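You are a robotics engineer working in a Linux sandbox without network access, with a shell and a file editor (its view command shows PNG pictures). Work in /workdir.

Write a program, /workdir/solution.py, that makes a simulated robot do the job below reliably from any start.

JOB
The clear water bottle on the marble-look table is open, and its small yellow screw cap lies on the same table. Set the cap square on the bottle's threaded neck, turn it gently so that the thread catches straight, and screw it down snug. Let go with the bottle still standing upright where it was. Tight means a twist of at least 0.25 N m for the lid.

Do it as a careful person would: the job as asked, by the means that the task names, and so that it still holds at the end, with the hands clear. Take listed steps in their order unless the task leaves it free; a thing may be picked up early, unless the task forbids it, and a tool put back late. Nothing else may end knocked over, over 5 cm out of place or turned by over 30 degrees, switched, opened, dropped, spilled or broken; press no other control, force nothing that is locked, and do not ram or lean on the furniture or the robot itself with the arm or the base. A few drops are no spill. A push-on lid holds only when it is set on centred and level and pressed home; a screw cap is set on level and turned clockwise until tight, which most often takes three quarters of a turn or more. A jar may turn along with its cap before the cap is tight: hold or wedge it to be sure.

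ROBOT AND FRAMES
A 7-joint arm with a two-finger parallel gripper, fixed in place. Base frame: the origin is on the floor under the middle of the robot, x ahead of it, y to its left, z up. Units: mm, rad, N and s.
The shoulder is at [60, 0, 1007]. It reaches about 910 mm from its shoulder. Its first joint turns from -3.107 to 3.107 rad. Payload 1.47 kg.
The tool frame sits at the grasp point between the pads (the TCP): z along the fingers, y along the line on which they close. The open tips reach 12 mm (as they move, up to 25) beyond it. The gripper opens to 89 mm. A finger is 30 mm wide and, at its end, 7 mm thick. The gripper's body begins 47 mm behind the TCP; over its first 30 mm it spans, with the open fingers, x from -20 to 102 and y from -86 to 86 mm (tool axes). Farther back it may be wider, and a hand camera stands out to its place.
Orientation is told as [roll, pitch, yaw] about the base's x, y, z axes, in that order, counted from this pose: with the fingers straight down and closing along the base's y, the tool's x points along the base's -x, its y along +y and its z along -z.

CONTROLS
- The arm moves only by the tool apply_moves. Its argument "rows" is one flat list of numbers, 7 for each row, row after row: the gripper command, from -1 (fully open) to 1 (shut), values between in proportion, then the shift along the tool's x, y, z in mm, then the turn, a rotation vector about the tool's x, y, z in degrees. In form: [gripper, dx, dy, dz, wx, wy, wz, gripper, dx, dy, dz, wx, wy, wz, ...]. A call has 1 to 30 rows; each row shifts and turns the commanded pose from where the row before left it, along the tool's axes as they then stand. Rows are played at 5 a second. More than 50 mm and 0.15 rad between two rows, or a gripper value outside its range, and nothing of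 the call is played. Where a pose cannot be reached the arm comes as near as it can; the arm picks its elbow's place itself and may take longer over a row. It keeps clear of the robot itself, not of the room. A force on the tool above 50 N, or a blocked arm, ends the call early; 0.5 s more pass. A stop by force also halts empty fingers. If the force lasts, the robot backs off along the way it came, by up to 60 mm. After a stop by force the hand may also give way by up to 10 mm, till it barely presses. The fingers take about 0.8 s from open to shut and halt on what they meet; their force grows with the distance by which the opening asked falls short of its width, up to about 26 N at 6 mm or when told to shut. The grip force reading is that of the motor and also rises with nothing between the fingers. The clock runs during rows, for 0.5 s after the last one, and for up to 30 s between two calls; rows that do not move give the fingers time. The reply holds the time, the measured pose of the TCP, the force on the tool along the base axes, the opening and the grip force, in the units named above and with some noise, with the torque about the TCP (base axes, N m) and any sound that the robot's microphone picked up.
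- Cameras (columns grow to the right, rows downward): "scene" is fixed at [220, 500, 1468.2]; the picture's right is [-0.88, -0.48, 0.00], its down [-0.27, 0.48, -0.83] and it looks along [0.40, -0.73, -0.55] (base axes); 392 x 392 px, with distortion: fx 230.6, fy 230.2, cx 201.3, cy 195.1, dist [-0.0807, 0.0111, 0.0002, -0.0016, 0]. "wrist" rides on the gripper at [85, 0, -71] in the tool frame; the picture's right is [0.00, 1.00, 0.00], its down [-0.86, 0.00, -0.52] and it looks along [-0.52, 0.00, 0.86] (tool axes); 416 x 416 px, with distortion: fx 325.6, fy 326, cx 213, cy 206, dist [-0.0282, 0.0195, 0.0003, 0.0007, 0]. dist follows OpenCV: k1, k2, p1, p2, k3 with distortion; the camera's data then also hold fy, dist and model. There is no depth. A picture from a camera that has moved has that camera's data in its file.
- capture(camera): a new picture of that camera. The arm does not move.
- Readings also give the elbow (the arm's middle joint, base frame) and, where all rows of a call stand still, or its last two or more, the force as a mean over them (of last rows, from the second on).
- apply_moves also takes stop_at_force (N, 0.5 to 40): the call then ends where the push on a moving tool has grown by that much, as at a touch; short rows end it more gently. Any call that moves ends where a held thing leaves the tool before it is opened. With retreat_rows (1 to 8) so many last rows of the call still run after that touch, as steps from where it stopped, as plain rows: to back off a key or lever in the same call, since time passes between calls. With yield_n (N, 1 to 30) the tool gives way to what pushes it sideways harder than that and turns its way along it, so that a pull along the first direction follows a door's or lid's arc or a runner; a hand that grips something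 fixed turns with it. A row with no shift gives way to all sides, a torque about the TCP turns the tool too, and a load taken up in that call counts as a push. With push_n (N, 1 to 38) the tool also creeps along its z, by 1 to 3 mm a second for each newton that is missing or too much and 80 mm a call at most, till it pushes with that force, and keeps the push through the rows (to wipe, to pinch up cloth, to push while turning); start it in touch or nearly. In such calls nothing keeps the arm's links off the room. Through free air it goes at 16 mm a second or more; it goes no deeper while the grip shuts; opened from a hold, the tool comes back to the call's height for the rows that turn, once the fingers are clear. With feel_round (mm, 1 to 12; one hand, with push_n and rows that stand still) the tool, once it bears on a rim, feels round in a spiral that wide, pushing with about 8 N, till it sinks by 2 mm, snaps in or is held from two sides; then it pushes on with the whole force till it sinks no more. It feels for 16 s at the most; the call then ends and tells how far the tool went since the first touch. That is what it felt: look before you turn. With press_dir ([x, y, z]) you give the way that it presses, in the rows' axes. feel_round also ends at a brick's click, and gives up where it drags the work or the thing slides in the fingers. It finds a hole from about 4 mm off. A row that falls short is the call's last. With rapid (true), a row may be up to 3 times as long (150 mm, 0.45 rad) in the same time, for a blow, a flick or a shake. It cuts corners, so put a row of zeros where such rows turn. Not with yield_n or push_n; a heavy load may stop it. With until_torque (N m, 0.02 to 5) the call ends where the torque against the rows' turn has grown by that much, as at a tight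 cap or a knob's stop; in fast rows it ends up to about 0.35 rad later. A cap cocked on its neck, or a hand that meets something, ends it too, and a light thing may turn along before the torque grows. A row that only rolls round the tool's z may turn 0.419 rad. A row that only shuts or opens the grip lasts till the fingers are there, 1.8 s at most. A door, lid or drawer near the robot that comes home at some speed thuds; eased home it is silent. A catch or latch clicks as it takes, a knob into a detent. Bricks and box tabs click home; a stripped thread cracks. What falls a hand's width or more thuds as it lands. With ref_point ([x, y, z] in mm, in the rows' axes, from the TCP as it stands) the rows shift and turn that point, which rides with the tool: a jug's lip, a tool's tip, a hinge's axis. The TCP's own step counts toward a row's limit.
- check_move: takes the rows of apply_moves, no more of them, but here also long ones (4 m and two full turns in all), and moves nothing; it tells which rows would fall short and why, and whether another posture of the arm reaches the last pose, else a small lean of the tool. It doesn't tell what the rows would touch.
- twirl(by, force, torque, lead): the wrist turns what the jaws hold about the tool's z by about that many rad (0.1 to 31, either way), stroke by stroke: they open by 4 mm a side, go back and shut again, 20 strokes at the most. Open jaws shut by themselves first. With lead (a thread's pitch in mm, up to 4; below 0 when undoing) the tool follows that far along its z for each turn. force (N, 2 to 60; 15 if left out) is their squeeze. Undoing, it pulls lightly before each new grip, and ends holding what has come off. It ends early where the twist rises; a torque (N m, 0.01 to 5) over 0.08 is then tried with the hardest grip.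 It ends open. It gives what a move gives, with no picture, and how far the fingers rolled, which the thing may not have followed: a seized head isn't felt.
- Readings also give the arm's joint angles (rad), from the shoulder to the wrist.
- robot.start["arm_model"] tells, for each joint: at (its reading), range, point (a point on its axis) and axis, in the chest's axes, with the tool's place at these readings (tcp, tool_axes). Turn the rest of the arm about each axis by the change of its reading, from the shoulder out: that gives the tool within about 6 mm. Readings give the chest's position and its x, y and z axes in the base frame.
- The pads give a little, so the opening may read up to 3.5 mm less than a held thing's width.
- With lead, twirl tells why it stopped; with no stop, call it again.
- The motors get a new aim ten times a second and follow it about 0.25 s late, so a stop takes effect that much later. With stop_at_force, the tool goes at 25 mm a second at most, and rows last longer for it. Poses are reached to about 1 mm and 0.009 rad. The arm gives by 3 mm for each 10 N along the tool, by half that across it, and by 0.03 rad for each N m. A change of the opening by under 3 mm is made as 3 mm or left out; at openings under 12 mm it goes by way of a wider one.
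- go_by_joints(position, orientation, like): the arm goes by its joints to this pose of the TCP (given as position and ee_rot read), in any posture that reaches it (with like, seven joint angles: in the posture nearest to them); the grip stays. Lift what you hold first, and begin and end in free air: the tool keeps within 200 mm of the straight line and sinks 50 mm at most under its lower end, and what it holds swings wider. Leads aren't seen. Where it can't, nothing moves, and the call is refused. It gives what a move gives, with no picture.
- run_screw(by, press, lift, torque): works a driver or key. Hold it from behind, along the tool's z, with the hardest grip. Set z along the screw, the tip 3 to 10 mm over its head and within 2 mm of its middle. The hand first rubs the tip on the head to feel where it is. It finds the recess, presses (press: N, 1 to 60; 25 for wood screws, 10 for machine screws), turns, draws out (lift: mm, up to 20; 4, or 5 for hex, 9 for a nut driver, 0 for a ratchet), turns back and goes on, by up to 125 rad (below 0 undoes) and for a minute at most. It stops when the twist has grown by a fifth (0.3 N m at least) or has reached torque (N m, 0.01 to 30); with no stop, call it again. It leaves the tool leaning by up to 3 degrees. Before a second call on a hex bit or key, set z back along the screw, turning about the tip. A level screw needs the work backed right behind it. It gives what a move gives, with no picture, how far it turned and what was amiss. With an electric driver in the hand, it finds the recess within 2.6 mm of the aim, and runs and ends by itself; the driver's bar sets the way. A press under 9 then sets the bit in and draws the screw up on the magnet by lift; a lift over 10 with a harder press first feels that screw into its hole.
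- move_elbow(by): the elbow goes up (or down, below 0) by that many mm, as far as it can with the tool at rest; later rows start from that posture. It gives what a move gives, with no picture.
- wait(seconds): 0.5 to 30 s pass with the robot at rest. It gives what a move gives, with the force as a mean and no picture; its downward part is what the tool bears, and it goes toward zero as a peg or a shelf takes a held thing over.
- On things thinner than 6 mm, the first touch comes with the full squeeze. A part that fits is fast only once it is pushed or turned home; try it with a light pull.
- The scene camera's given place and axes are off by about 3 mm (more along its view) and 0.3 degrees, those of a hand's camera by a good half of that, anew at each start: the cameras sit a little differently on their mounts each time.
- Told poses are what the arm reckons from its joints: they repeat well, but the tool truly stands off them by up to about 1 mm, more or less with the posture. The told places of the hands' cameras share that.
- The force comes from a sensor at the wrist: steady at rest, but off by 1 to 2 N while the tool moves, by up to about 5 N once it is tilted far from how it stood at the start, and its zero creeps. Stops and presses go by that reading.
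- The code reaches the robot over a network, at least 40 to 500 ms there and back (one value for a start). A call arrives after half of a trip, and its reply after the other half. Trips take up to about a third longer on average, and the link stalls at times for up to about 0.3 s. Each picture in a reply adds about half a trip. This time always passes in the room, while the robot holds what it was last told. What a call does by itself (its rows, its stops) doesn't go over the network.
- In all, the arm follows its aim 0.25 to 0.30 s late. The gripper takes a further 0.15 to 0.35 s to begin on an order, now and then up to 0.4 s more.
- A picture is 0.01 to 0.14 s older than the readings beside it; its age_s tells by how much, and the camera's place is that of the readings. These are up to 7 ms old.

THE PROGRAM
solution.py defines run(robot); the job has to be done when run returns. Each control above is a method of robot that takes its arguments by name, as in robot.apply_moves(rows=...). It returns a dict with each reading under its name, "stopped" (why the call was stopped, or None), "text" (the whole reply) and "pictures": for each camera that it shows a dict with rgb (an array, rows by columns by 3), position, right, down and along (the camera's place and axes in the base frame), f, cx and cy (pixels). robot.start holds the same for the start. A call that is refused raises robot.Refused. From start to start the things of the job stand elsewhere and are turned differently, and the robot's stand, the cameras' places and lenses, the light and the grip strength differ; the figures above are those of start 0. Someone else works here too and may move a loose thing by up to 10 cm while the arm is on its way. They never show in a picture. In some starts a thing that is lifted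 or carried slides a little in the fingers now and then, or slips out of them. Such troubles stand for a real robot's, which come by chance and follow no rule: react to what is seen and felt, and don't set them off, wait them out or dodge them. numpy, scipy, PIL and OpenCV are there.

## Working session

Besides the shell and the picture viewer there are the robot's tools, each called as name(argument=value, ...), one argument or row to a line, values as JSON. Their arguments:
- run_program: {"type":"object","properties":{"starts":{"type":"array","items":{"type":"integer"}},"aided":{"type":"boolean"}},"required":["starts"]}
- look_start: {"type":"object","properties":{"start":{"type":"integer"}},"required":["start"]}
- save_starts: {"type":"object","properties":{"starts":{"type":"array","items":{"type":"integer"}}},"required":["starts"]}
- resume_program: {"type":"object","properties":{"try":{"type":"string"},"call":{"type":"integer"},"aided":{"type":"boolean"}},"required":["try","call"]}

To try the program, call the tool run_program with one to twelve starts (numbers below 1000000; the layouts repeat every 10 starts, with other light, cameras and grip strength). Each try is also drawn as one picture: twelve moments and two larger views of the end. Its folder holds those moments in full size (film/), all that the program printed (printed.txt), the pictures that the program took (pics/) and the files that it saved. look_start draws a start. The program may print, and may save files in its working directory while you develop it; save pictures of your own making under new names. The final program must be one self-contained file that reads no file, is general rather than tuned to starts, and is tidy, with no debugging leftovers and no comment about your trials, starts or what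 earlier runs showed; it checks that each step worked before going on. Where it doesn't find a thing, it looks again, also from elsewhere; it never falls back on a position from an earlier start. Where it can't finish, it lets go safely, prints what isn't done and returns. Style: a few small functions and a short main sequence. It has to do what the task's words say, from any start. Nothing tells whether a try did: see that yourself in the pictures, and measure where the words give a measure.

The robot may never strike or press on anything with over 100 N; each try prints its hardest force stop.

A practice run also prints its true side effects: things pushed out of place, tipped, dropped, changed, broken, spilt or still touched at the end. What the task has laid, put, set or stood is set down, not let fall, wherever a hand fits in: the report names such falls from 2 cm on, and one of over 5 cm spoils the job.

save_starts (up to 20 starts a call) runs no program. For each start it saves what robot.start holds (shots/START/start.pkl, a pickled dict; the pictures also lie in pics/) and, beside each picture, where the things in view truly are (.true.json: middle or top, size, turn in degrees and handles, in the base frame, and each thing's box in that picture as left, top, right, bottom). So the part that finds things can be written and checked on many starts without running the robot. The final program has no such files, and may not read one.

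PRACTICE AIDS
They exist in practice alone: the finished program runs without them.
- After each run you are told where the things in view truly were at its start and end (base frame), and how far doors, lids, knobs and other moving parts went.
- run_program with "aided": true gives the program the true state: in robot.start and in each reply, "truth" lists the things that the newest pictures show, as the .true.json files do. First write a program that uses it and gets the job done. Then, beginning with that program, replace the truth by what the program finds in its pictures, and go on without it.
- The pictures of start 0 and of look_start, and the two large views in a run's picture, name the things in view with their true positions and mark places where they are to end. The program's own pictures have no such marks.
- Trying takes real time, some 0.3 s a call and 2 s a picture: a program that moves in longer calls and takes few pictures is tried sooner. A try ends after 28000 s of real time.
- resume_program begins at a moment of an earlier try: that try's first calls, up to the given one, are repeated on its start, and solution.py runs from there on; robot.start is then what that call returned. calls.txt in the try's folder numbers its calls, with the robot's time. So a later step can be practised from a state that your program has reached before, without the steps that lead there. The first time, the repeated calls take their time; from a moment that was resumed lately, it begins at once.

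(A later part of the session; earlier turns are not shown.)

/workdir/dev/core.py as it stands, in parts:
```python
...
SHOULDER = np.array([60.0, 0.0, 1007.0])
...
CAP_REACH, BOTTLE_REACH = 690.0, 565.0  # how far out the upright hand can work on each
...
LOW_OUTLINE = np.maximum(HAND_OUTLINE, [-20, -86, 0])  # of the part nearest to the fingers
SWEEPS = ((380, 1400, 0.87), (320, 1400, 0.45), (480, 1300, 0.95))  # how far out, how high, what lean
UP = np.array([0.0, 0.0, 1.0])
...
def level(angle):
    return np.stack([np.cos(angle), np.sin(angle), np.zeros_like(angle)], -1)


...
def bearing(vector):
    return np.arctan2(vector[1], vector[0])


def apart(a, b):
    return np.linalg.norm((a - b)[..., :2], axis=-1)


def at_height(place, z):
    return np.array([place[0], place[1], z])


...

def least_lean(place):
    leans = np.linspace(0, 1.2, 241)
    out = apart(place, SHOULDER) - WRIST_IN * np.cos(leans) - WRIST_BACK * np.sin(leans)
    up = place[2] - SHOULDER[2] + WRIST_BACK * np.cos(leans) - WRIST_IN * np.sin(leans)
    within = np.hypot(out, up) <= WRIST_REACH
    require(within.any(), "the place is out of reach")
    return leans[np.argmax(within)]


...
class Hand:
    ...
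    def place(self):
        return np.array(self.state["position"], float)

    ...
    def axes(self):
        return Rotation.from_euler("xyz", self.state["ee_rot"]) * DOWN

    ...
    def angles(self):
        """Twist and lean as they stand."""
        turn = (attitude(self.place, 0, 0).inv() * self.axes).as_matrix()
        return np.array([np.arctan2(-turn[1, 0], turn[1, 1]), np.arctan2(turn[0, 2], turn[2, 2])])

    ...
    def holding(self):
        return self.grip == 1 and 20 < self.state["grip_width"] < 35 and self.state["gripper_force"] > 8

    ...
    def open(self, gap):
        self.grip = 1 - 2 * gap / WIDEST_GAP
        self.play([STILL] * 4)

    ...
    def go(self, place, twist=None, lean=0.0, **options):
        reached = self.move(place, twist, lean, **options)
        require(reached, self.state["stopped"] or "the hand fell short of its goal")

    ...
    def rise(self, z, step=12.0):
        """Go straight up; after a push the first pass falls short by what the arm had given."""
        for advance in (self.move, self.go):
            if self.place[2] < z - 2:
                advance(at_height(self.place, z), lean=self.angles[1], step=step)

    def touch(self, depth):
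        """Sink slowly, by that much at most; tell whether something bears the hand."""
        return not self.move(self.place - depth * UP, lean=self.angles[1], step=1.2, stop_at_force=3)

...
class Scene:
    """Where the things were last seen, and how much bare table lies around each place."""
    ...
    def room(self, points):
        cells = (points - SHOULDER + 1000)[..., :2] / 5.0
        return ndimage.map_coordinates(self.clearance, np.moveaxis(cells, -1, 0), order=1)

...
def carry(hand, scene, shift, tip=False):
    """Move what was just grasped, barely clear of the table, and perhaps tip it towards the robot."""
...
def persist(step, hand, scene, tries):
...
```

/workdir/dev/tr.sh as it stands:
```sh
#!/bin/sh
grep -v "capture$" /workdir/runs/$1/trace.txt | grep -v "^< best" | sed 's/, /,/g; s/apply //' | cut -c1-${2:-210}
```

```bash
cd /workdir; cat -n dev/core.py | sed -n 360,720p
```

```text
   360	                if cap is not None and not self.table_felt:
   361	                    self.refine_table(hand, views)
   362	                self.map_room(views)
   363	                return
   364	        raise Trouble("the cap or the bottle was not found")
   365	
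   366	    def refine_table(self, hand, views):
   367	        """A look at the cap from straight above crosses the slanting ones at a better angle."""
   368	        hand.go(self.over(self.cap, TRAVEL_HEIGHT), 0)
   369	        self.table = find_table([hand.look(), *views])
   370	
   371	    def search(self, view):
   372	        ahead = self.over(view.eye + 450 * view.axes[2], RING_HEIGHT)
   373	        return find_top(view, self.table), find_cap(view, self.table), find_ring(view, ahead, 360)
   374	
   375	    def find_neck(self, view):
   376	        if self.capped:
   377	            return find_top(view, self.table)
   378	        return find_ring(view, self.over(self.bottle, RING_HEIGHT), 40)
   379	
   380	    def map_room(self, views):
   381	        places, bare = grid(at_height(SHOULDER, self.table), 1000, 5.0), []
   382	        for view in views:
   383	            covered = ndimage.median_filter((view.yellow > 0.085) | (view.light < 0.4), 5)
   384	            bare.append(view.sample(np.float32(~ndimage.binary_fill_holes(covered)), places) > 0.5)
   385	        under_cap = apart(places, self.bottle if self.cap is None else self.cap) < 35
   386	        self.clearance = 5.0 * ndimage.distance_transform_edt(np.any(bare, axis=0) | under_cap)
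   387	
   388	    def over(self, thing, height):
   389	        return at_height(thing, self.table + height)
   390	
   391	    def room(self, points):
   392	        cells = (points - SHOULDER + 1000)[..., :2] / 5.0
   393	        return ndimage.map_coordinates(self.clearance, np.moveaxis(cells, -1, 0), order=1)
   394	
   395	    def clearest_twist(self, facing):
   396	        """Of the twists that close the fingers across the cap's axis, the one that leaves the hand most room."""
   397	        def merit(twist):
   398	            axes = attitude(self.cap, twist, least_lean(self.over(self.cap, 40)))
   399	            whole, low = self.cap + axes.apply(HAND_OUTLINE), self.cap + axes.apply(LOW_OUTLINE)
   400	            room = min(self.room(low).min() + 10, apart(whole, self.bottle).min() - BOTTLE_RADIUS, 40)
   401	            return abs(axes.apply([0, 1, 0]) @ facing) < 0.06, room - abs(twist)
   402	        return max(np.linspace(-MOST_TWIST, MOST_TWIST, 55), key=merit)
   403	
   404	    def free_spot(self, thing, other, reach, berth):
   405	        """A near place within reach to which a thing can be moved over bare table, well clear of the other."""
   406	        spots = grid(thing, 500, 10.0).reshape(-1, 3)
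   407	        spots = spots[np.abs(apart(spots, SHOULDER) - reach + 80) < 50]
   408	        paths, arms = (np.linspace([end] * len(spots), spots, 40) for end in (thing, SHOULDER))
   409	        beside = np.minimum(self.room(paths) - BOTTLE_RADIUS, apart(paths, other) - min(berth, apart(thing, other)))
   410	        margin = np.min([np.where(apart(paths, thing) > 60, beside, 100).min(0),
   411	                         self.room(spots) - berth + 60, apart(arms, other).min(0) - berth], axis=0)
   412	        require(margin.max() > -20, "there is no free place within reach")
   413	        return best(spots, np.minimum(margin, 25) - 0.05 * apart(spots, thing))[0]
   414	
   415	    def cap_spot(self):
   416	        return self.free_spot(self.cap, self.bottle, CAP_REACH, LEAN_ROOM)
   417	
   418	    def bottle_spot(self):
   419	        return self.free_spot(self.bottle, self.cap, BOTTLE_REACH, ELBOW_ROOM + 10)
   420	
   421	
   422	def viewpoints(hand):
   423	    hand.rise(1300, step=25)
   424	    if not hand.holding:
   425	        hand.open(WIDEST_GAP)
   426	    for out, z, lean in SWEEPS:
   427	        for azimuth in np.arange(1.2, -1.3, -0.4):
   428	            hand.swing(at_height(SHOULDER + out * level(azimuth), z), lean)
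   429	            yield hand.look()
   430	
   431	
   432	def sight(hand, find, expected):
   433	    """Find a thing below the hand; where glare hides it, look again from either side."""
   434	    middle, lean = hand.place, hand.angles[1]
   435	    aside = 0.35 * (middle[2] + 70 - expected[2])
   436	    for side in (0, 1, -1):
   437	        if side:
   438	            hand.go(middle + hand.axes.apply([0, side * aside, 0]), lean=lean)
   439	        view = hand.look()
   440	        place = find(view)
   441	        if place is not None and apart(place, expected) < aside / 2:
   442	            return view, at_height(place, expected[2])
   443	    raise Trouble("a thing is no longer where it was")
   444	
   445	
   446	# Moving things
   447	
   448	def set_down(hand, scene):
   449	    if hand.holding:
   450	        hand.touch(30)
   451	    hand.open(70)
   452	    hand.rise(scene.table + TRAVEL_HEIGHT)
   453	
   454	
   455	def carry(hand, scene, shift, tip=False):
   456	    """Move what was just grasped, barely clear of the table, and perhaps tip it towards the robot."""
   457	    lean, lifted = hand.angles[1], hand.place + 12 * UP
   458	    try:
   459	        hand.go(lifted, lean=lean, step=2)
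   460	        require(hand.holding and hand.move(lifted + at_height(shift, 0), lean=lean, step=8, stop_at_force=2.5),
   461	                "what was carried slipped or met something")
   462	        if tip:
   463	            hand.go(hand.place, 0, 0.0, stop_at_force=8)
   464	            hand.go(hand.place, *TIPPED, stop_at_force=8)
   465	    finally:
   466	        set_down(hand, scene)
   467	
   468	
   469	def move_bottle(hand, scene, spot):
   470	    def hold(neck, lift):
   471	        return scene.over(neck, RING_HEIGHT + lift) - attitude(neck, 0, BOTTLE_LEAN).apply(OPEN_TIPS * UP)
   472	
   473	    hand.go(hold(scene.bottle, 120), 0, BOTTLE_LEAN)
   474	    hand.open(70)
   475	    hand.go(hold(scene.bottle, 60), 0, BOTTLE_LEAN, stop_at_force=6)
   476	    _, neck = sight(hand, scene.find_neck, scene.over(scene.bottle, RING_HEIGHT))
   477	    for lift in (55, 0):
   478	        hand.go(hold(neck, lift), 0, BOTTLE_LEAN, step=3, stop_at_force=5)
   479	    hand.grasp()
   480	    scene.home = neck if scene.home is None else scene.home
   481	    carry(hand, scene, hold(spot, 0) - hold(neck, 0))
   482	    scene.bottle = spot
   483	
   484	
   485	def grasp_cap(hand, scene, facing, twist, lean=0.0):
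   486	    """Home in on the cap, feel for the table beside it, and grasp it."""
   487	    lean = max(lean, least_lean(scene.over(scene.cap, 40)))
   488	    axes = attitude(scene.cap, twist, lean)
   489	    tips = np.abs(axes.inv().apply(UP)) @ OPEN_TIPS
   490	    raised = 0 if facing[2] else CAP_RADIUS - CAP_HEIGHT / 2
   491	    hand.go(scene.over(scene.cap, TRAVEL_HEIGHT), twist, lean)
   492	    hand.open(OPEN_GAP)
   493	    for height in (120, 60):
   494	        hand.go(scene.over(scene.cap, height), lean=lean, stop_at_force=6)
   495	        cap = find_cap(hand.look(), scene.table + raised)
   496	        if cap is not None:
   497	            require(apart(cap, scene.cap) < 20, "the cap is no longer where it was")
   498	            scene.cap = cap
   499	    hand.go(scene.over(scene.cap - axes.apply(13 * UP), tips + 14), lean=lean, step=5, stop_at_force=5)
   500	    require(hand.touch(33), "the table was not felt")
   501	    scene.table, scene.table_felt = hand.place[2] - tips, True
   502	    hand.rise(hand.place[2] + 4.5 - 2 * lean, step=3)
   503	    hand.grasp()
   504	
   505	
   506	def take_cap(hand, scene):
   507	    """Take the cap by its sides, top up; first turn it over and bring it nearer, as far as need be."""
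   508	    for _ in range(6):
   509	        hand.go(scene.over(scene.cap, TRAVEL_HEIGHT), 0)
   510	        view, scene.cap = sight(hand, lambda view: find_cap(view, scene.table), scene.over(scene.cap, 0))
   511	        facing = cap_facing(view, scene.cap)
   512	        if facing[2] > 0 and apart(scene.cap, SHOULDER) < CAP_REACH:
   513	            grasp_cap(hand, scene, facing, scene.clearest_twist(facing))
   514	            return
   515	        spot = scene.cap_spot()
   516	        stand_up = facing[2] < 0 and apart(spot, scene.cap) < 30
   517	        grasp_cap(hand, scene, facing, *(SCOOP if stand_up else [scene.clearest_twist(facing)]))
   518	        carry(hand, scene, spot - scene.cap, tip=stand_up or facing[2] == 0)
   519	        scene.cap = spot
   520	    raise Trouble("the cap does not come to lie the right way up")
   521	
   522	
   523	def put_cap_down(hand, scene):
   524	    scene.cap = scene.cap_spot()
   525	    hand.go(scene.over(scene.cap, TRAVEL_HEIGHT), scene.clearest_twist(UP))
   526	    hand.go(scene.over(scene.cap, GRIP_HEIGHT + 15), stop_at_force=5)
   527	    set_down(hand, scene)
   528	
   529	
   530	# Capping
   531	
   532	def measure_neck(hand, scene):
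   533	    """See the neck from opposite sides; tell how far off the camera shows it from the second."""
   534	    hand.rise(scene.table + TRAVEL_HEIGHT)
   535	    sights = []
   536	    for twist in (MOST_TWIST - np.pi, MOST_TWIST):
   537	        require(scene.capped or hand.holding, "the cap slipped out")
   538	        hand.go(scene.over(scene.bottle, TRAVEL_HEIGHT), twist)
   539	        sights.append(ring_edge(*sight(hand, scene.find_neck, scene.over(scene.bottle, RING_HEIGHT))))
   540	        scene.bottle = np.mean(sights, axis=0)
   541	    return sights[1] - scene.bottle
   542	
   543	
   544	def set_cap_on(hand, scene, camera_error):
   545	    """Rest the cap on the rim, a little to one side; line it up by sight till it sinks past the rim."""
   546	    aside = scene.bottle + hand.axes.apply([-8, 0, 0])
   547	    hand.go(scene.over(aside, BOTTLE_HEIGHT + GRIP_HEIGHT + 10), step=5, stop_at_force=5)
   548	    hand.bear(4)
   549	    for attempt in range(10):
   550	        require(hand.holding, "the cap slipped out")
   551	        rested, view = hand.place, hand.look()
   552	        cap = cap_edge(view, scene.over(rested, BOTTLE_HEIGHT))
   553	        ring = ring_edge(view, scene.over(scene.bottle + camera_error, RING_HEIGHT))
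   554	        scene.bottle = ring - camera_error
   555	        spiral = 0.6 * np.sqrt(max(attempt - 1, 0)) * level(2.4 * attempt)
   556	        hand.rise(rested[2] + CATCH_DEPTH + 2, step=3)
   557	        hand.go(at_height(rested + ring - cap + spiral, hand.place[2]))
   558	        hand.bear(4)
   559	        if hand.holding and abs(rested[2] - hand.place[2] - CATCH_DEPTH) < 2:
   560	            return
   561	    raise Trouble("the cap does not go over the neck")
   562	
   563	
   564	def feel_top(hand, scene, twist):
   565	    """Let go and rest the fingertips on the cap; tell how far it has sunk over the rim."""
   566	    on_rim = BOTTLE_HEIGHT + CAP_HEIGHT + SHUT_TIP
   567	    hand.open(44)
   568	    hand.rise(scene.table + on_rim + 5, step=5)
   569	    hand.go(scene.over(scene.bottle, on_rim + 5), twist)
   570	    hand.open(0)
   571	    hand.bear(5)
   572	    sunk = scene.table + on_rim - hand.place[2]
   573	    require(sunk < SEAT_DEPTH + 2, "the cap is not on the neck")
   574	    return sunk
   575	
   576	
   577	def regrip(hand, scene, sunk):
   578	    hand.rise(hand.place[2] + 6, step=3)
   579	    hand.open(44)
   580	    hand.go(at_height(scene.bottle, hand.place[2]), MOST_TWIST)
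   581	    hand.go(scene.over(scene.bottle, BOTTLE_HEIGHT - sunk + GRIP_HEIGHT), step=3, stop_at_force=5)
   582	    hand.grasp()
   583	
   584	
   585	def run_down(hand, scene):
   586	    """Start the thread under a light push and turn the cap, never by force, down to its seat."""
   587	    sunk = feel_top(hand, scene, MOST_TWIST)
   588	    seated = np.clip(sunk + 2, CATCH_DEPTH + 1, SEAT_DEPTH - 1.2)
   589	    for _ in range(4):
   590	        if sunk > seated:
   591	            return
   592	        regrip(hand, scene, sunk)
   593	        require(sunk > CATCH_DEPTH - 2.5, "the cap is not square on the neck")
   594	        if hand.turn(0.8, 6, 6):
   595	            hand.turn(3.7, 24, 14)
   596	        hand.press(1)
   597	        scene.bottle = hand.place
   598	        sunk = feel_top(hand, scene, 0.4)
   599	    raise Trouble("the cap does not run down to its seat")
   600	
   601	
   602	def tighten(hand):
   603	    """Bear on the cap with the fingertips, so that the table holds the bottle, and twist."""
   604	    deeper, clockwise = [0, 0, 1.3, 0, 0, 0], [0, 0, 0, 0, 0, 1.5]
   605	    idle, twist = hand.torque, 0
   606	    for force in (20, 38):
   607	        hand.press(force)
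   608	    for _ in range(8):
   609	        if twist < SNUG:
   610	            hand.press(38)
   611	            hand.play([deeper] * 2 + [clockwise] * 5)
   612	            twist = max(twist, hand.torque - idle)
   613	    for force in (15, 5, 1):
   614	        hand.press(force)
   615	    require(twist >= TIGHT, "the cap is not tight")
   616	    print(f"The cap is tightened to {twist:.2f} N m.")
   617	
   618	
   619	# The job
   620	
   621	def take_stock(hand, scene, cap_needed):
   622	    """See where the things are, and empty the hand."""
   623	    scene.survey(hand, cap_needed and not hand.holding)
   624	    if hand.holding:
   625	        put_cap_down(hand, scene)
   626	
   627	
   628	def cap_bottle(hand, scene):
   629	    take_stock(hand, scene, cap_needed=True)
   630	    crowded = not scene.capped and apart(scene.cap, scene.bottle) < ELBOW_ROOM
   631	    if crowded or apart(scene.bottle, SHOULDER) > BOTTLE_REACH:
   632	        move_bottle(hand, scene, scene.bottle_spot())
   633	    if not scene.capped:
   634	        take_cap(hand, scene)
   635	    camera_error = measure_neck(hand, scene)
   636	    if not scene.capped:
   637	        set_cap_on(hand, scene, camera_error)
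   638	    run_down(hand, scene)
   639	    tighten(hand)
   640	
   641	
   642	def leave_in_place(hand, scene):
   643	    """Put the bottle back if it was moved, and see that it stands there."""
   644	    take_stock(hand, scene, cap_needed=False)
   645	    if scene.home is not None and apart(scene.bottle, scene.home) > 15:
   646	        move_bottle(hand, scene, scene.home)
   647	        scene.survey(hand, cap_needed=False)
   648	        require(apart(scene.bottle, scene.home) < 15, "the bottle is not back in its place")
   649	
   650	
   651	def persist(step, hand, scene, tries):
   652	    for _ in range(tries):
   653	        try:
   654	            step(hand, scene)
   655	            return True
   656	        except (Trouble, hand.robot.Refused) as trouble:
   657	            print("Trouble:", trouble)
   658	    return False
   659	
   660	
   661	def run(robot):
   662	    hand, scene = Hand(robot), Scene()
   663	    tight = persist(cap_bottle, hand, scene, 12)
   664	    in_place = persist(leave_in_place, hand, scene, 6)
   665	    if hand.holding:
   666	        persist(put_cap_down, hand, scene, 1)
   667	    if not (tight and scene.capped):
   668	        print("Not done: the cap is not seen to be screwed down tight.")
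   669	    if not in_place:
   670	        print("Not done: the bottle is not seen to stand where it was.")
```

```bash
cd /workdir; dev/tr.sh 049_start315 220 | sed -n 1,90p; cat dev/x3.py; cat dev/x4.py; cat dev/mk.sh; ls runs/049_start315/pics | tail -20
```

```text
> cap_bottle (.,.)
  1 2  t 1.0 [312.4,71.1,1300.3] [-0.002,-0.002,0.005] j7 -2.354 F [0.2,-0.4,0.1] T [0.05,0.03,0.0] w 88.8 0.0 
        truth [('water',[575.0,494.0,986.0],-155.0,0)]
  2 4  t 2.5 [312.4,71.0,1300.2] [-0.002,-0.002,0.005] j7 -2.354 F [0.1,-0.1,0.1] T [0.0,0.02,0.0] w 88.8 0.0 
  3 go_by 0  t 5.9 [197.9,354.0,1399.4] [0.001,0.868,-1.942] j7 -0.007 F [0.2,1.0,2.5] T [-0.36,0.12,-0.01] w 88.8 0.0 
< find_table ((.)) = None
  5 go_by 0  t 7.6 [325.2,271.7,1399.6] [-0.003,0.867,-2.342] j7 -0.016 F [0.3,1.4,2.0] T [-0.3,0.19,-0.07] w 88.8 0.0 
< find_table ((.,.)) = None
  7 go_by 0  t 9.1 [409.9,147.8,1399.4] [0.0,0.871,-2.74] j7 -0.009 F [0.7,1.5,0.9] T [-0.17,0.17,-0.12] w 88.8 0.1 
< find_table ((.,.,.)) = 877.805
< find_cap (.,1081.105,0.6) = None
< find_cap (.,877.805) = None
< find_ring (.,[251.64,488.84,1075.8],360) = [579.64,496.84,1075.8]
< find_cap (.,1081.105,0.6) = None
< find_cap (.,877.805) = [675.04,248.38,877.8]
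< find_ring (.,[425.35,376.67,1075.8],360) = [577.35,496.67,1075.8]
< find_cap (.,1081.105,0.6) = None
< find_cap (.,877.805) = [673.79,247.58,877.8]
< find_ring (.,[545.16,204.48,1075.8],360) = [575.16,494.48,1075.8]
  9 20  t 15.7 [674.5,247.9,1161.3] [0.0,0.3,-2.756] j7 0.002 F [0.4,0.7,0.4] T [-0.11,0.08,-0.03] w 88.8 0.1 
        truth [('water',[575.0,494.0,986.0],-155.0,0),('lid',[672.0,248.0,886.0],-45.0,0)]
< find_table ((.,.,.,.)) = 883.013
> move_bottle (.,.,[446.26,365.57,1075.8])
  11 15  t 19.6 [566.1,485.6,1217.1] [0.0,0.749,-2.38] j7 0.049 F [0.2,1.2,1.6] T [-0.24,0.15,-0.07] w 88.8 0.2 
  12 4  t 21.6 [566.2,485.4,1217.0] [0.0,0.749,-2.38] j7 0.049 F [0.3,1.2,1.6] T [-0.24,0.16,-0.07] w 69.9 0.1 
  13 4 {'stop_at_force': 6} t 24.9 [565.1,484.7,1157.6] [-0.002,0.749,-2.38] j7 0.054 F [0.2,1.1,1.3] T [-0.21,0.11,-0.06] w 69.9 0.0 
< find_ring (.,[576.26,495.57,1081.01],40) = [574.26,495.57,1081.01]
  15 3 {'stop_at_force': 5} t 26.3 [563.8,485.2,1151.9] [-0.001,0.749,-2.372] j7 0.044 F [0.4,1.0,1.6] T [-0.22,0.16,-0.04] w 69.9 0.0 
  16 20 {'stop_at_force': 5} t 31.0 [564.0,485.1,1096.7] [-0.002,0.75,-2.38] j7 0.073 F [0.4,1.3,1.6] T [-0.25,0.17,-0.06] w 69.9 0.1 
  17 4  t 33.0 [563.9,485.2,1096.7] [-0.002,0.75,-2.38] j7 0.073 F [0.4,1.1,1.7] T [-0.24,0.17,-0.05] w 38.1 0.0 
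  18 4  t 34.9 [563.8,485.3,1096.8] [0.0,0.75,-2.38] j7 0.073 F [0.0,1.4,1.8] T [-0.23,0.14,-0.05] w 25.7 28.0 
        truth [('water',[575.0,494.0,987.0],-155.0,0),('lid',[672.0,248.0,886.0],-45.0,0)]
> carry (.,.,[-128.09,-129.9,0.0])
  19 8  t 37.1 [563.7,485.4,1109.1] [0.0,0.749,-2.381] j7 0.07 F [0.3,1.1,-2.6] T [-0.26,0.19,-0.06] w 25.7 27.8 
        truth [('water',[575.0,494.0,999.0],-155.0,0),('lid',[672.0,248.0,886.0],-45.0,0)]
  20 24 {'stop_at_force': 2.5} t 45.3 [437.0,353.8,1108.5] [-0.005,0.749,-2.384] j7 -0.119 F [0.7,1.3,-2.7] T [-0.28,0.21,-0.04] w 25.7 27.7 
        truth [('water',[448.0,363.0,998.0],-155.0,0),('lid',[672.0,248.0,886.0],-45.0,0)]
> set_down (.,.)
  21 27 {'stop_at_force': 3} t 48.8 [436.2,353.8,1096.7] [0.004,0.752,-2.386] j7 -0.099 F [0.4,1.9,-1.0] T [-0.21,0.18,-0.07] w 25.7 28.0 stopped in row 14: the force on the tool changed by as much as was asked; the comm
        truth [('water',[448.0,363.0,987.0],-155.0,0),('lid',[672.0,248.0,886.0],-45.0,0)]
  22 4  t 50.8 [436.5,353.9,1096.5] [0.004,0.754,-2.386] j7 -0.099 F [0.5,1.3,1.7] T [-0.25,0.18,-0.06] w 70.5 0.1 
        truth [('water',[448.0,363.0,986.0],-155.0,0),('lid',[672.0,248.0,886.0],-45.0,0)]
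  23 7  t 52.9 [436.4,353.8,1166.1] [0.003,0.754,-2.388] j7 -0.086 F [0.4,0.9,1.2] T [-0.18,0.14,-0.05] w 70.5 0.1 
< set_down  = None
< carry  = None
< move_bottle  = None
> take_cap (.,.)
  24 15  t 56.6 [675.3,249.1,1164.6] [-0.005,0.304,-2.752] j7 0.003 F [0.2,0.8,0.5] T [-0.13,0.05,-0.03] w 70.5 0.1 
< find_cap (.,883.013) = [672.33,247.97,883.01]
< cap_facing (.,[672.33,247.97,883.01]) = [0.0,0.0,1.0]
> grasp_cap (.,.,[0.0,0.0,1.0],-0.6)
  26 7  t 58.9 [672.3,249.0,1165.8] [-0.175,0.251,2.901] j7 0.597 F [0.3,0.4,0.2] T [-0.06,0.06,-0.01] w 70.5 0.0 
  27 4  t 60.9 [672.3,248.9,1165.8] [-0.173,0.251,2.901] j7 0.597 F [0.3,0.4,0.1] T [-0.06,0.05,-0.01] w 55.1 0.2 
  28 10 {'stop_at_force': 6} t 68.3 [672.6,248.0,1002.9] [0.0,0.007,2.924] j7 0.593 F [-0.2,0.0,0.1] T [0.0,-0.04,-0.01] w 55.1 0.2 
< find_cap (.,883.013) = [672.17,247.83,883.01]
  30 4 {'stop_at_force': 6} t 71.7 [671.5,247.5,943.5] [-0.002,-0.002,2.925] j7 0.59 F [-0.1,0.0,0.2] T [-0.01,-0.01,0.0] w 55.1 0.1 
< find_cap (.,883.013) = [672.85,247.9,883.01]
  32 6 {'stop_at_force': 5} t 73.7 [673.1,248.6,919.0] [-0.002,-0.002,2.925] j7 0.59 F [-0.2,0.1,0.3] T [-0.01,-0.02,0.0] w 55.1 0.1 
  33 29 {'stop_at_force': 3} t 77.8 [672.8,248.1,902.7] [0.005,-0.002,2.925] j7 0.592 F [-0.4,-0.4,0.8] T [0.01,-0.03,0.0] w 55.1 0.0 stopped in row 17: the force on the tool changed by as much as was asked; the commande
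  34 3  t 79.1 [673.0,247.8,906.5] [-0.003,0.0,2.925] j7 0.588 F [0.0,-0.1,0.2] T [0.01,0.0,0.0] w 55.1 0.0 
  35 4  t 80.9 [673.0,247.8,906.5] [-0.003,0.0,2.925] j7 0.588 F [0.0,0.0,0.0] T [0.0,0.0,0.0] w 38.3 0.0 
  36 4  t 83.0 [673.0,247.8,906.5] [-0.003,0.0,2.925] j7 0.588 F [0.0,0.0,0.1] T [0.0,0.0,0.0] w 31.3 28.5 
        truth [('water',[448.0,363.0,986.0],-155.0,0),('lid',[672.0,247.0,887.0],-45.0,0)]
< grasp_cap  = None
< take_cap  = None
> measure_neck (.,.)
  37 23  t 88.3 [672.5,249.1,1164.4] [-0.169,0.248,2.903] j7 0.599 F [0.4,0.6,0.6] T [-0.09,0.09,-0.01] w 26.7 1.6 
        truth [('water',[448.0,363.0,986.0],-155.0,0),('lid',[684.0,258.0,964.0],-42.0,24)]
! measure_neck Trouble('the cap slipped out')
! cap_bottle Trouble('the cap slipped out')
> cap_bottle (.,.)
  38 7  t 89.1 [672.4,248.5,1168.3] [-0.178,0.25,2.899] j7 0.599 F [0.1,0.4,0.3] T [-0.07,0.03,-0.01] w 0.0 20.5 heard: thud stopped in row 1: the held thing left the tool; the commanded pose is now the measured one
        truth [('water',[448.0,363.0,986.0],-155.0,0),('lid',[848.0,275.0,896.0],-87.0,90)]
  39 7  t 91.2 [672.3,248.5,1300.4] [-0.403,0.515,2.813] j7 0.6 F [0.3,0.7,1.2] T [-0.13,0.13,-0.05] w 0.0 20.6 
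  40 4  t 93.6 [672.4,248.5,1300.3] [-0.403,0.515,2.813] j7 0.6 F [0.3,0.8,1.1] T [-0.13,0.13,-0.05] w 88.8 0.1 
  41 go_by 0  t 96.4 [198.9,354.7,1400.1] [0.0,0.867,-1.944] j7 -0.016 F [0.0,1.0,2.4] T [-0.35,0.11,-0.03] w 88.8 0.1 
        truth [('water',[448.0,363.0,986.0],-155.0,0)]
  43 go_by 0  t 98.6 [324.2,272.8,1400.0] [0.006,0.871,-2.336] j7 -0.014 F [0.2,1.1,2.1] T [-0.28,0.19,-0.07] w 88.8 0.1 
  45 go_by 0  t 100.1 [409.9,147.3,1400.4] [-0.002,0.869,-2.738] j7 -0.012 F [0.6,1.2,1.5] T [-0.18,0.22,-0.1] w 88.8 0.2 
< find_cap (.,1084.0,0.6) = None
< find_cap (.,880.7) = None
< find_ring (.,[251.78,489.56,1078.7],360) = [449.78,363.56,1078.7]
< find_cap (.,1084.0,0.6) = None
< find_cap (.,880.7) = [858.08,276.31,880.7]
< find_ring (.,[426.27,377.26,1078.7],360) = [448.27,363.26,1078.7]
< find_cap (.,1084.0,0.6) = None
< find_cap (.,880.7) = [854.79,276.94,880.7]
< find_ring (.,[543.38,205.17,1078.7],360) = [449.38,361.17,1078.7]
> take_cap (.,.)
  47 28  t 107.9 [857.1,275.4,1164.0] [-0.002,1.012,-2.812] j7 0.005 F [1.0,1.3,0.9] T [-0.13,0.2,-0.1] w 88.8 0.1 

def run(robot):
    hand, scene = Hand(robot), Scene()
    hand.grip = 1.0
    scene.table, scene.table_felt = 880.3, True
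    scene.bottle = np.array([511.9, 283.73, 1078.3])
    set_cap_on(hand, scene, np.array([0.5, -0.5, 0]))
    run_down(hand, scene)
    tighten(hand)
    hand.rise(1200); hand.open(80); hand.look()

def run(robot):
    hand, scene = Hand(robot), Scene()
    hand.grip = 1.0
    idle = hand.torque
    for force in (20, 38):
        hand.press(force)
    for k in range(8):
        hand.press(38)
        hand.play([[0, 0, 1.1, 0, 0, 0]] * 2 + [STILL] * 2)
        hand.play([[0, 0, 0, 0, 0, np.degrees(0.15) / 5]] * 5)
        print(hand.state["wrist_force"], hand.torque - idle)
    for force in (15, 5, 1):
        hand.press(force)
    hand.rise(1200); hand.open(80); hand.look()
#!/bin/sh
cd /workdir/dev; cat core.py $1 trace.py > /workdir/solution.py
012_wrist.json
012_wrist.png
017_wrist.json
017_wrist.png
033_wrist.json
033_wrist.png
038_wrist.json
038_wrist.png
040_wrist.json
040_wrist.png
055_wrist.json
055_wrist.png
057_wrist.json
057_wrist.png
060_wrist.json
060_wrist.png
063_wrist.json
063_wrist.png
068_wrist.json
068_wrist.png
```

```bash
cd /workdir; dev/tr.sh 049_start315 260 | sed -n 90,150p; cat dev/trace.py; cat runs/049_start315/calls.txt | sed -n 45,70p; ls runs/049_start315 runs/049_start315/film
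```

```text
  47 28  t 107.9 [857.1,275.4,1164.0] [-0.002,1.012,-2.812] j7 0.005 F [1.0,1.3,0.9] T [-0.13,0.2,-0.1] w 88.8 0.1 
        truth [('water',[448.0,363.0,986.0],-155.0,0),('lid',[848.0,275.0,896.0],-87.0,90)]
< find_cap (.,880.7) = [848.88,275.08,880.7]
< cap_facing (.,[848.88,275.08,880.7]) = [1.0,0.04,-0.0]
> grasp_cap (.,.,[1.0,0.04,-0.0],-0.3)
  49 5  t 109.8 [848.8,275.0,1163.8] [-0.394,0.904,2.985] j7 0.281 F [0.8,1.4,1.5] T [-0.17,0.25,-0.12] w 88.8 0.2 
  50 4  t 111.8 [848.9,275.0,1163.9] [-0.394,0.904,2.985] j7 0.281 F [0.7,1.2,1.2] T [-0.15,0.21,-0.11] w 54.8 0.1 
  51 10 {'stop_at_force': 6} t 119.2 [849.0,276.2,1000.4] [-0.243,0.66,3.093] j7 0.286 F [0.5,1.0,1.0] T [-0.15,0.15,-0.09] w 54.8 0.1 
< find_cap (.,890.0) = [846.88,275.99,890.0]
  53 4 {'stop_at_force': 6} t 122.7 [847.0,274.1,946.3] [-0.22,0.584,3.108] j7 0.278 F [0.4,0.3,0.8] T [-0.08,0.11,-0.04] w 54.8 0.2 stopped in row 4: the force on the tool changed by as much as was asked; the commanded pose now lies on the row's line,as far a
! grasp_cap Trouble("stopped in row 4: the force on the tool changed by as much as was asked; the commanded pose now lies on the row's line,as far along as the tool got")
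! take_cap Trouble("stopped in row 4: the force on the tool changed by as much as was asked; the commanded pose now lies on the row's line,as far along as the tool got")
! cap_bottle Trouble("stopped in row 4: the force on the tool changed by as much as was asked; the commanded pose now lies on the row's line,as far along as the tool got")
> cap_bottle (.,.)
! cap_bottle Trouble('the place is out of reach')
> cap_bottle (.,.)
! cap_bottle Trouble('the place is out of reach')
> cap_bottle (.,.)
! cap_bottle Trouble('the place is out of reach')
> cap_bottle (.,.)
! cap_bottle Trouble('the place is out of reach')
> cap_bottle (.,.)
! cap_bottle Trouble('the place is out of reach')
> cap_bottle (.,.)
! cap_bottle Trouble('the place is out of reach')
> cap_bottle (.,.)
! cap_bottle Trouble('the place is out of reach')
> cap_bottle (.,.)
! cap_bottle Trouble('the place is out of reach')
> cap_bottle (.,.)
! cap_bottle Trouble('the place is out of reach')
> cap_bottle (.,.)
! cap_bottle Trouble('the place is out of reach')
> leave_in_place (.,.)
! leave_in_place Trouble('the place is out of reach')
> leave_in_place (.,.)
! leave_in_place Trouble('the place is out of reach')
> leave_in_place (.,.)
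! leave_in_place Trouble('the place is out of reach')
> leave_in_place (.,.)
! leave_in_place Trouble('the place is out of reach')
> leave_in_place (.,.)
! leave_in_place Trouble('the place is out of reach')
> leave_in_place (.,.)
! leave_in_place Trouble('the place is out of reach')


# ---- development tracer ----
import pickle as _pickle, traceback as _tb
_out = []
_log = []
def _say(*a):
    _out.append(' '.join(str(x) for x in a))
def _fmt(v):
    if isinstance(v, np.ndarray): return str(np.round(v, 2).tolist())
    if isinstance(v, (float, np.floating)): return str(round(float(v), 3))
    if isinstance(v, (tuple, list)): return '(' + ', '.join(_fmt(x) for x in v) + ')'
    if isinstance(v, (int, str, bool, type(None))): return str(v)
    return '.'
class _Proxy:
    def __init__(s, robot):
        s._r = robot; s.start = robot.start; s.Refused = robot.Refused; s.n = 0; s.last = robot.start; s.truth = None
        _log.append(('start', robot.start, robot.start))
    def __getattr__(s, name):
        def call(**kw):
            s.n += 1
            try:
                r = getattr(s._r, name)(**kw)
            except s.Refused as e:
                _say(s.n, name, 'REFUSED', e); raise
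            if 'position' in r: s.last = r
            _log.append((name, r, s.last))
            opts = {k: v for k, v in kw.items() if k not in ('rows', 'ref_point', 'position', 'orientation', 'like', 'camera')}
            if 'position' in r:
                known = ('chest', 'elbow', 'joint', 'time', 'position', 'ee_rot', 'wrist_', 'grip', 'mean')
                extra = ' '.join(l for l in r['text'].split('\n') if not l.startswith(known))
                _say(' ', s.n, name[:5], len(kw.get('rows', [])) // 7, opts or '', 't', r['time'], r['position'], r['ee_rot'], 'j7', r['joint angles'][6], 'F', r['wrist_force'], 'T', r['wrist_torque'], 'w', r['grip_width'], r['gripper_force'], extra)
            else:
                _say(' ', s.n, name)
            t = [(t['name'][:5], t['centre'], t['yaw'], t['tilt']) for t in r.get('truth') or [] if t['name'] in ('lid', 'water bottle')]
            if t and t != s.truth: _say('        truth', t); s.truth = t
            return r
        return call
def _wrap(name):
    f = globals()[name]
    def g(*a, **k):
        if name not in _quiet: _say('>', name, _fmt(a))
        try: r = f(*a, **k)
        except Exception as e:
            _say('!', name, repr(e)); raise
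        _say('<', name, _fmt(a) if name in _quiet else '', '=', _fmt(r)); return r
    globals()[name] = g
_quiet = ('find_table', 'find_cap', 'find_ring', 'find_edge', 'cap_facing')
for _n in _quiet + ('feel_top', 'set_down', 'carry', 'move_bottle', 'take_cap', 'measure_neck', 'set_cap_on', 'regrip', 'run_down', 'tighten', 'grasp_cap', 'put_cap_down', 'cap_bottle', 'leave_in_place'):
    if _n in globals(): _wrap(_n)
_run = run
def run(robot):
    try:
        _run(_Proxy(robot))
    except Exception as e:
        _say(_tb.format_exc()); print('CRASH', repr(e))
    open('trace.txt', 'w').write('\n'.join(_out) + '\n')
    _pickle.dump(_log, open('log.pkl', 'wb'))
45 100.1 s go_by_joints
46 100.2 s capture
47 107.9 s apply_moves
48 108.0 s capture
49 109.8 s apply_moves
50 111.8 s apply_moves
51 119.2 s apply_moves
52 119.3 s capture
53 122.7 s apply_moves
runs/049_start315:
calls.txt
film
film.png
log.pkl
pics
printed.txt
solution.py
trace.txt

runs/049_start315/film:
00_0s.png
01_16s.png
02_22s.png
03_37s.png
04_45s.png
05_57s.png
06_68s.png
07_79s.png
08_88s.png
09_99s.png
10_108s.png
11_123s.png
```

View /workdir/runs/049_start315/film/11_123s.png

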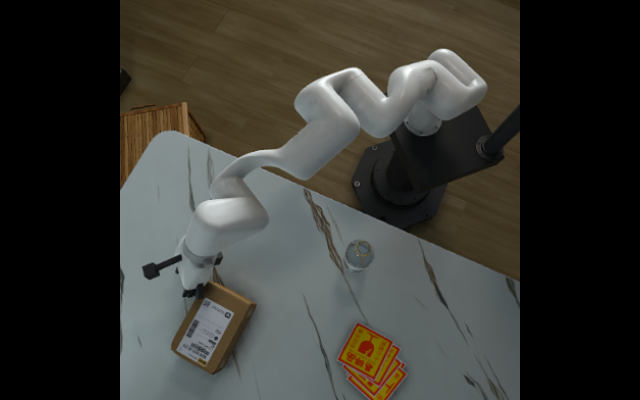

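```bash
cd /workdir; cat runs/049_start315/printed.txt | tail -8; python - <<'E'
import pickle, numpy as np, cv2
log=pickle.load(open('runs/049_start315/log.pkl','rb'))
ims=[]
for i in (44,46,48,52):
    n,r,l=log[i]
    ims.append(cv2.resize(r['pictures']['wrist']['rgb'],None,fx=1.2,fy=1.2))
cv2.imwrite('dev/z.png',np.vstack([np.hstack(ims[:2]),np.hstack(ims[2:])])[...,::-1])
print(log[53][1]['text'])
for t in log[52][1].get('truth',[]): print(t)
E
```

```text
Trouble: the place is out of reach
Trouble: the place is out of reach
Trouble: the place is out of reach
Trouble: the place is out of reach
Trouble: the place is out of reach
Trouble: the place is out of reach
Not done: the cap is not seen to be screwed down tight.
Not done: the bottle is not seen to stand where it was.
time: 122.7
position: [847.0, 274.1, 946.3]
ee_rot: [-0.22, 0.584, 3.108]
wrist_force: [0.4, 0.3, 0.8]
wrist_torque: [-0.08, 0.11, -0.04]
grip_width: 54.8
gripper_force: 0.2
joint angles: [0.346, 1.021, -0.03, 0.81, 0.051, 0.693, 0.278]
elbow: [321.1, 92.9, 1115.9]
joints allow a turn about the tool's z of: [2.967, -3.665]
chest position: [-0.1, -0.1, 1006.9]
chest axes: [[1.0, 0.0, 0.0], [0.0, 1.0, 0.0], [0.0, 0.0, 1.0]]
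stopped in row 4: the force on the tool changed by as much as was asked; the commanded pose now lies on the row's line, as far along as the tool got
{'name': 'water bottle', 'centre': [448.0, 363.0, 986.0], 'size': [64.0, 64.0, 213.0], 'yaw': -155.0, 'tilt': 0, 'foot_top_z': [880.0, 1093.0]}
{'name': 'lid', 'centre': [848.0, 275.0, 896.0], 'size': [32.0, 32.0, 13.0], 'yaw': -87.0, 'tilt': 90, 'foot_top_z': [874.0, 918.0]}
{'name': 'small parcel', 'centre': [820.0, 396.0, 927.0], 'size': [118.0, 179.0, 94.0], 'yaw': -47.0, 'tilt': 0, 'foot_top_z': [880.0, 974.0]}
```

View /workdir/dev/z.png

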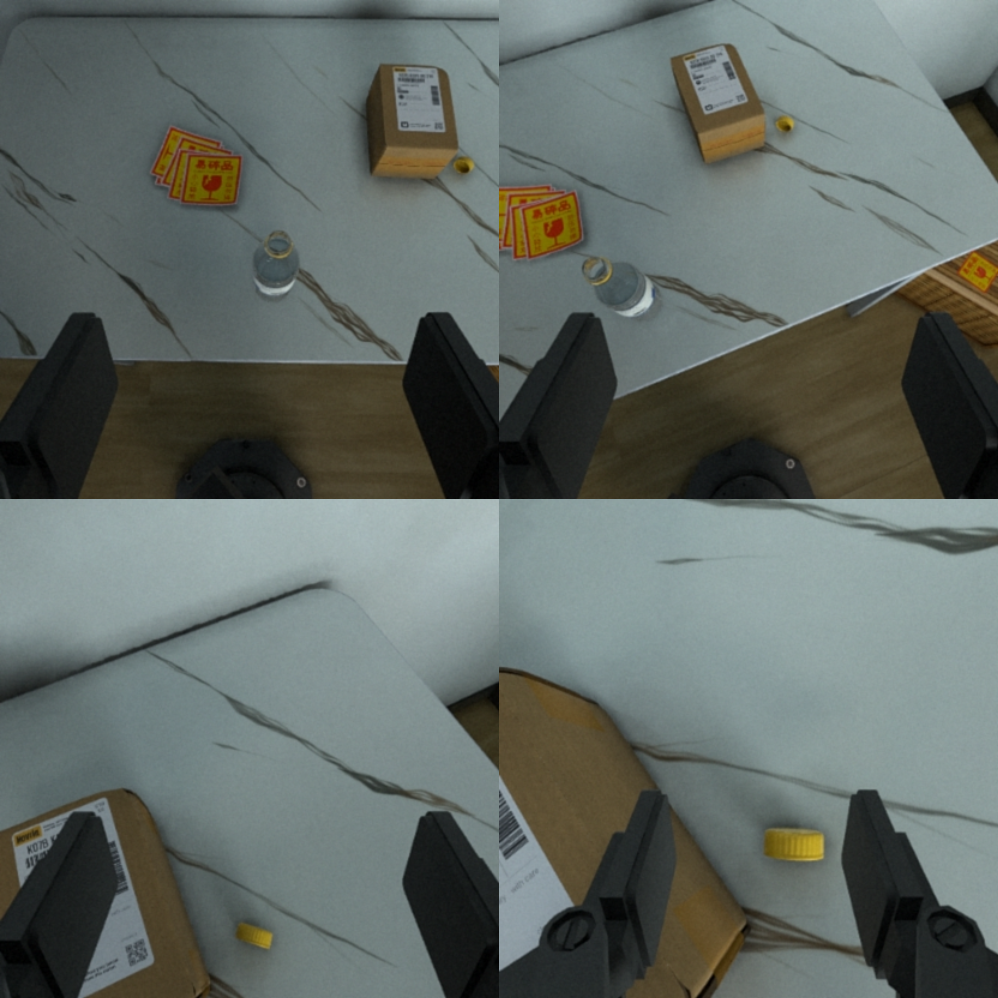

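```bash
cd /workdir; python - <<'E'
p='dev/core.py'; s=open(p).read()
def rep(a,b):
    global s
    assert s.count(a)==1,a
    s=s.replace(a,b)
rep('''SWEEPS = (''','''CLEAR_Z, SWING_Z = 1150.0, 1300.0       # from these heights on the hand may move sideways, and swing freely
SWEEPS = (''')
rep('''    def touch(self, depth):''','''    def withdraw(self):
        """Rise high enough to swing, drawing in for the last part if the hand is far out."""
        self.rise(CLEAR_Z, step=25)
        if self.place[2] < SWING_Z - 5:
            out = min(apart(self.place, SHOULDER), CAP_REACH) * level(bearing(self.place - SHOULDER))
            self.go(at_height(SHOULDER + out, SWING_Z), lean=self.angles[1], step=25)

    def touch(self, depth):''')
rep("    hand.rise(1300, step=25)\n","    hand.withdraw()\n")
rep('''20 < self.state["grip_width"] < 35''','''9 < self.state["grip_width"] < 35''')
rep('''def least_lean(place):''','''def closes_across(axes, direction):
    return abs(axes.apply([0, 1, 0]) @ direction) < 0.08


def least_lean(place):''')
rep('''        """Of the twists that close the fingers across the cap's axis, the one that leaves the hand most room."""''',
    '''        """The twist with most room that closes the fingers across the cap's axis; any, for a hemmed-in standing cap."""''')
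rep('''            return abs(axes.apply([0, 1, 0]) @ facing) < 0.06, room - abs(twist)''',
    '''            return closes_across(axes, facing) and (facing[2] != 0 or room > 15), room - abs(twist)''')
rep('''        carry(hand, scene, spot - scene.cap, tip=stand_up or facing[2] == 0)''',
    '''        lay_flat = facing[2] == 0 and closes_across(hand.axes, facing)
        carry(hand, scene, spot - scene.cap, tip=stand_up or lay_flat)''')
open(p,'w').write(s)
E
cat > dev/x6.py <<'E'

def run(robot):
    hand, scene = Hand(robot), Scene()
    hand.grip = 1 - 2 * 55 / 89
    scene.table, scene.table_felt = 880.7, True
    scene.home = np.array([574.26, 495.57, 1081.0])
    scene.cap = np.array([672.0, 248.0, 880.7])
    print(persist(cap_bottle, hand, scene, 6), persist(leave_in_place, hand, scene, 3))
E
dev/mk.sh x6.py
```

```text
(no output)
```

```bash
cd /workdir; python - <<'E'
p='dev/core.py'; s=open(p).read()
def rep(a,b):
    global s
    assert s.count(a)==1,a
    s=s.replace(a,b)
rep('''def closes_across(axes, direction):
    return abs(axes.apply([0, 1, 0]) @ direction) < 0.08
''','''def skew(axes, direction):
    """How far the fingers are from closing square across a direction."""
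    return abs(axes.apply([0, 1, 0]) @ direction)
''')
rep("return closes_across(axes, facing) and (","return skew(axes, facing) < 0.06 and (")
rep("facing[2] == 0 and closes_across(hand.axes, facing)","facing[2] == 0 and skew(hand.axes, facing) < 0.15")
open(p,'w').write(s)
E
dev/mk.sh x6.py
```

```text
(no output)
```

resume_program(
  try="049_start315",
  call=53,
  aided=true,
)

```text
start 315: the program ran to its end; ended at 478 s after 162 calls; force stops 0; side effects: none; picture: runs/050_start315/film.png
truly, at the start (base frame, mm): water bottle middle [575.0, 494.0, 986.0], turned -155.0 degrees
truly, at the end (base frame, mm): water bottle middle [574.0, 495.0, 986.0], turned -157.0 degrees
Trouble: the cap slipped out
The cap is tightened to 0.34 N m.
True True
```

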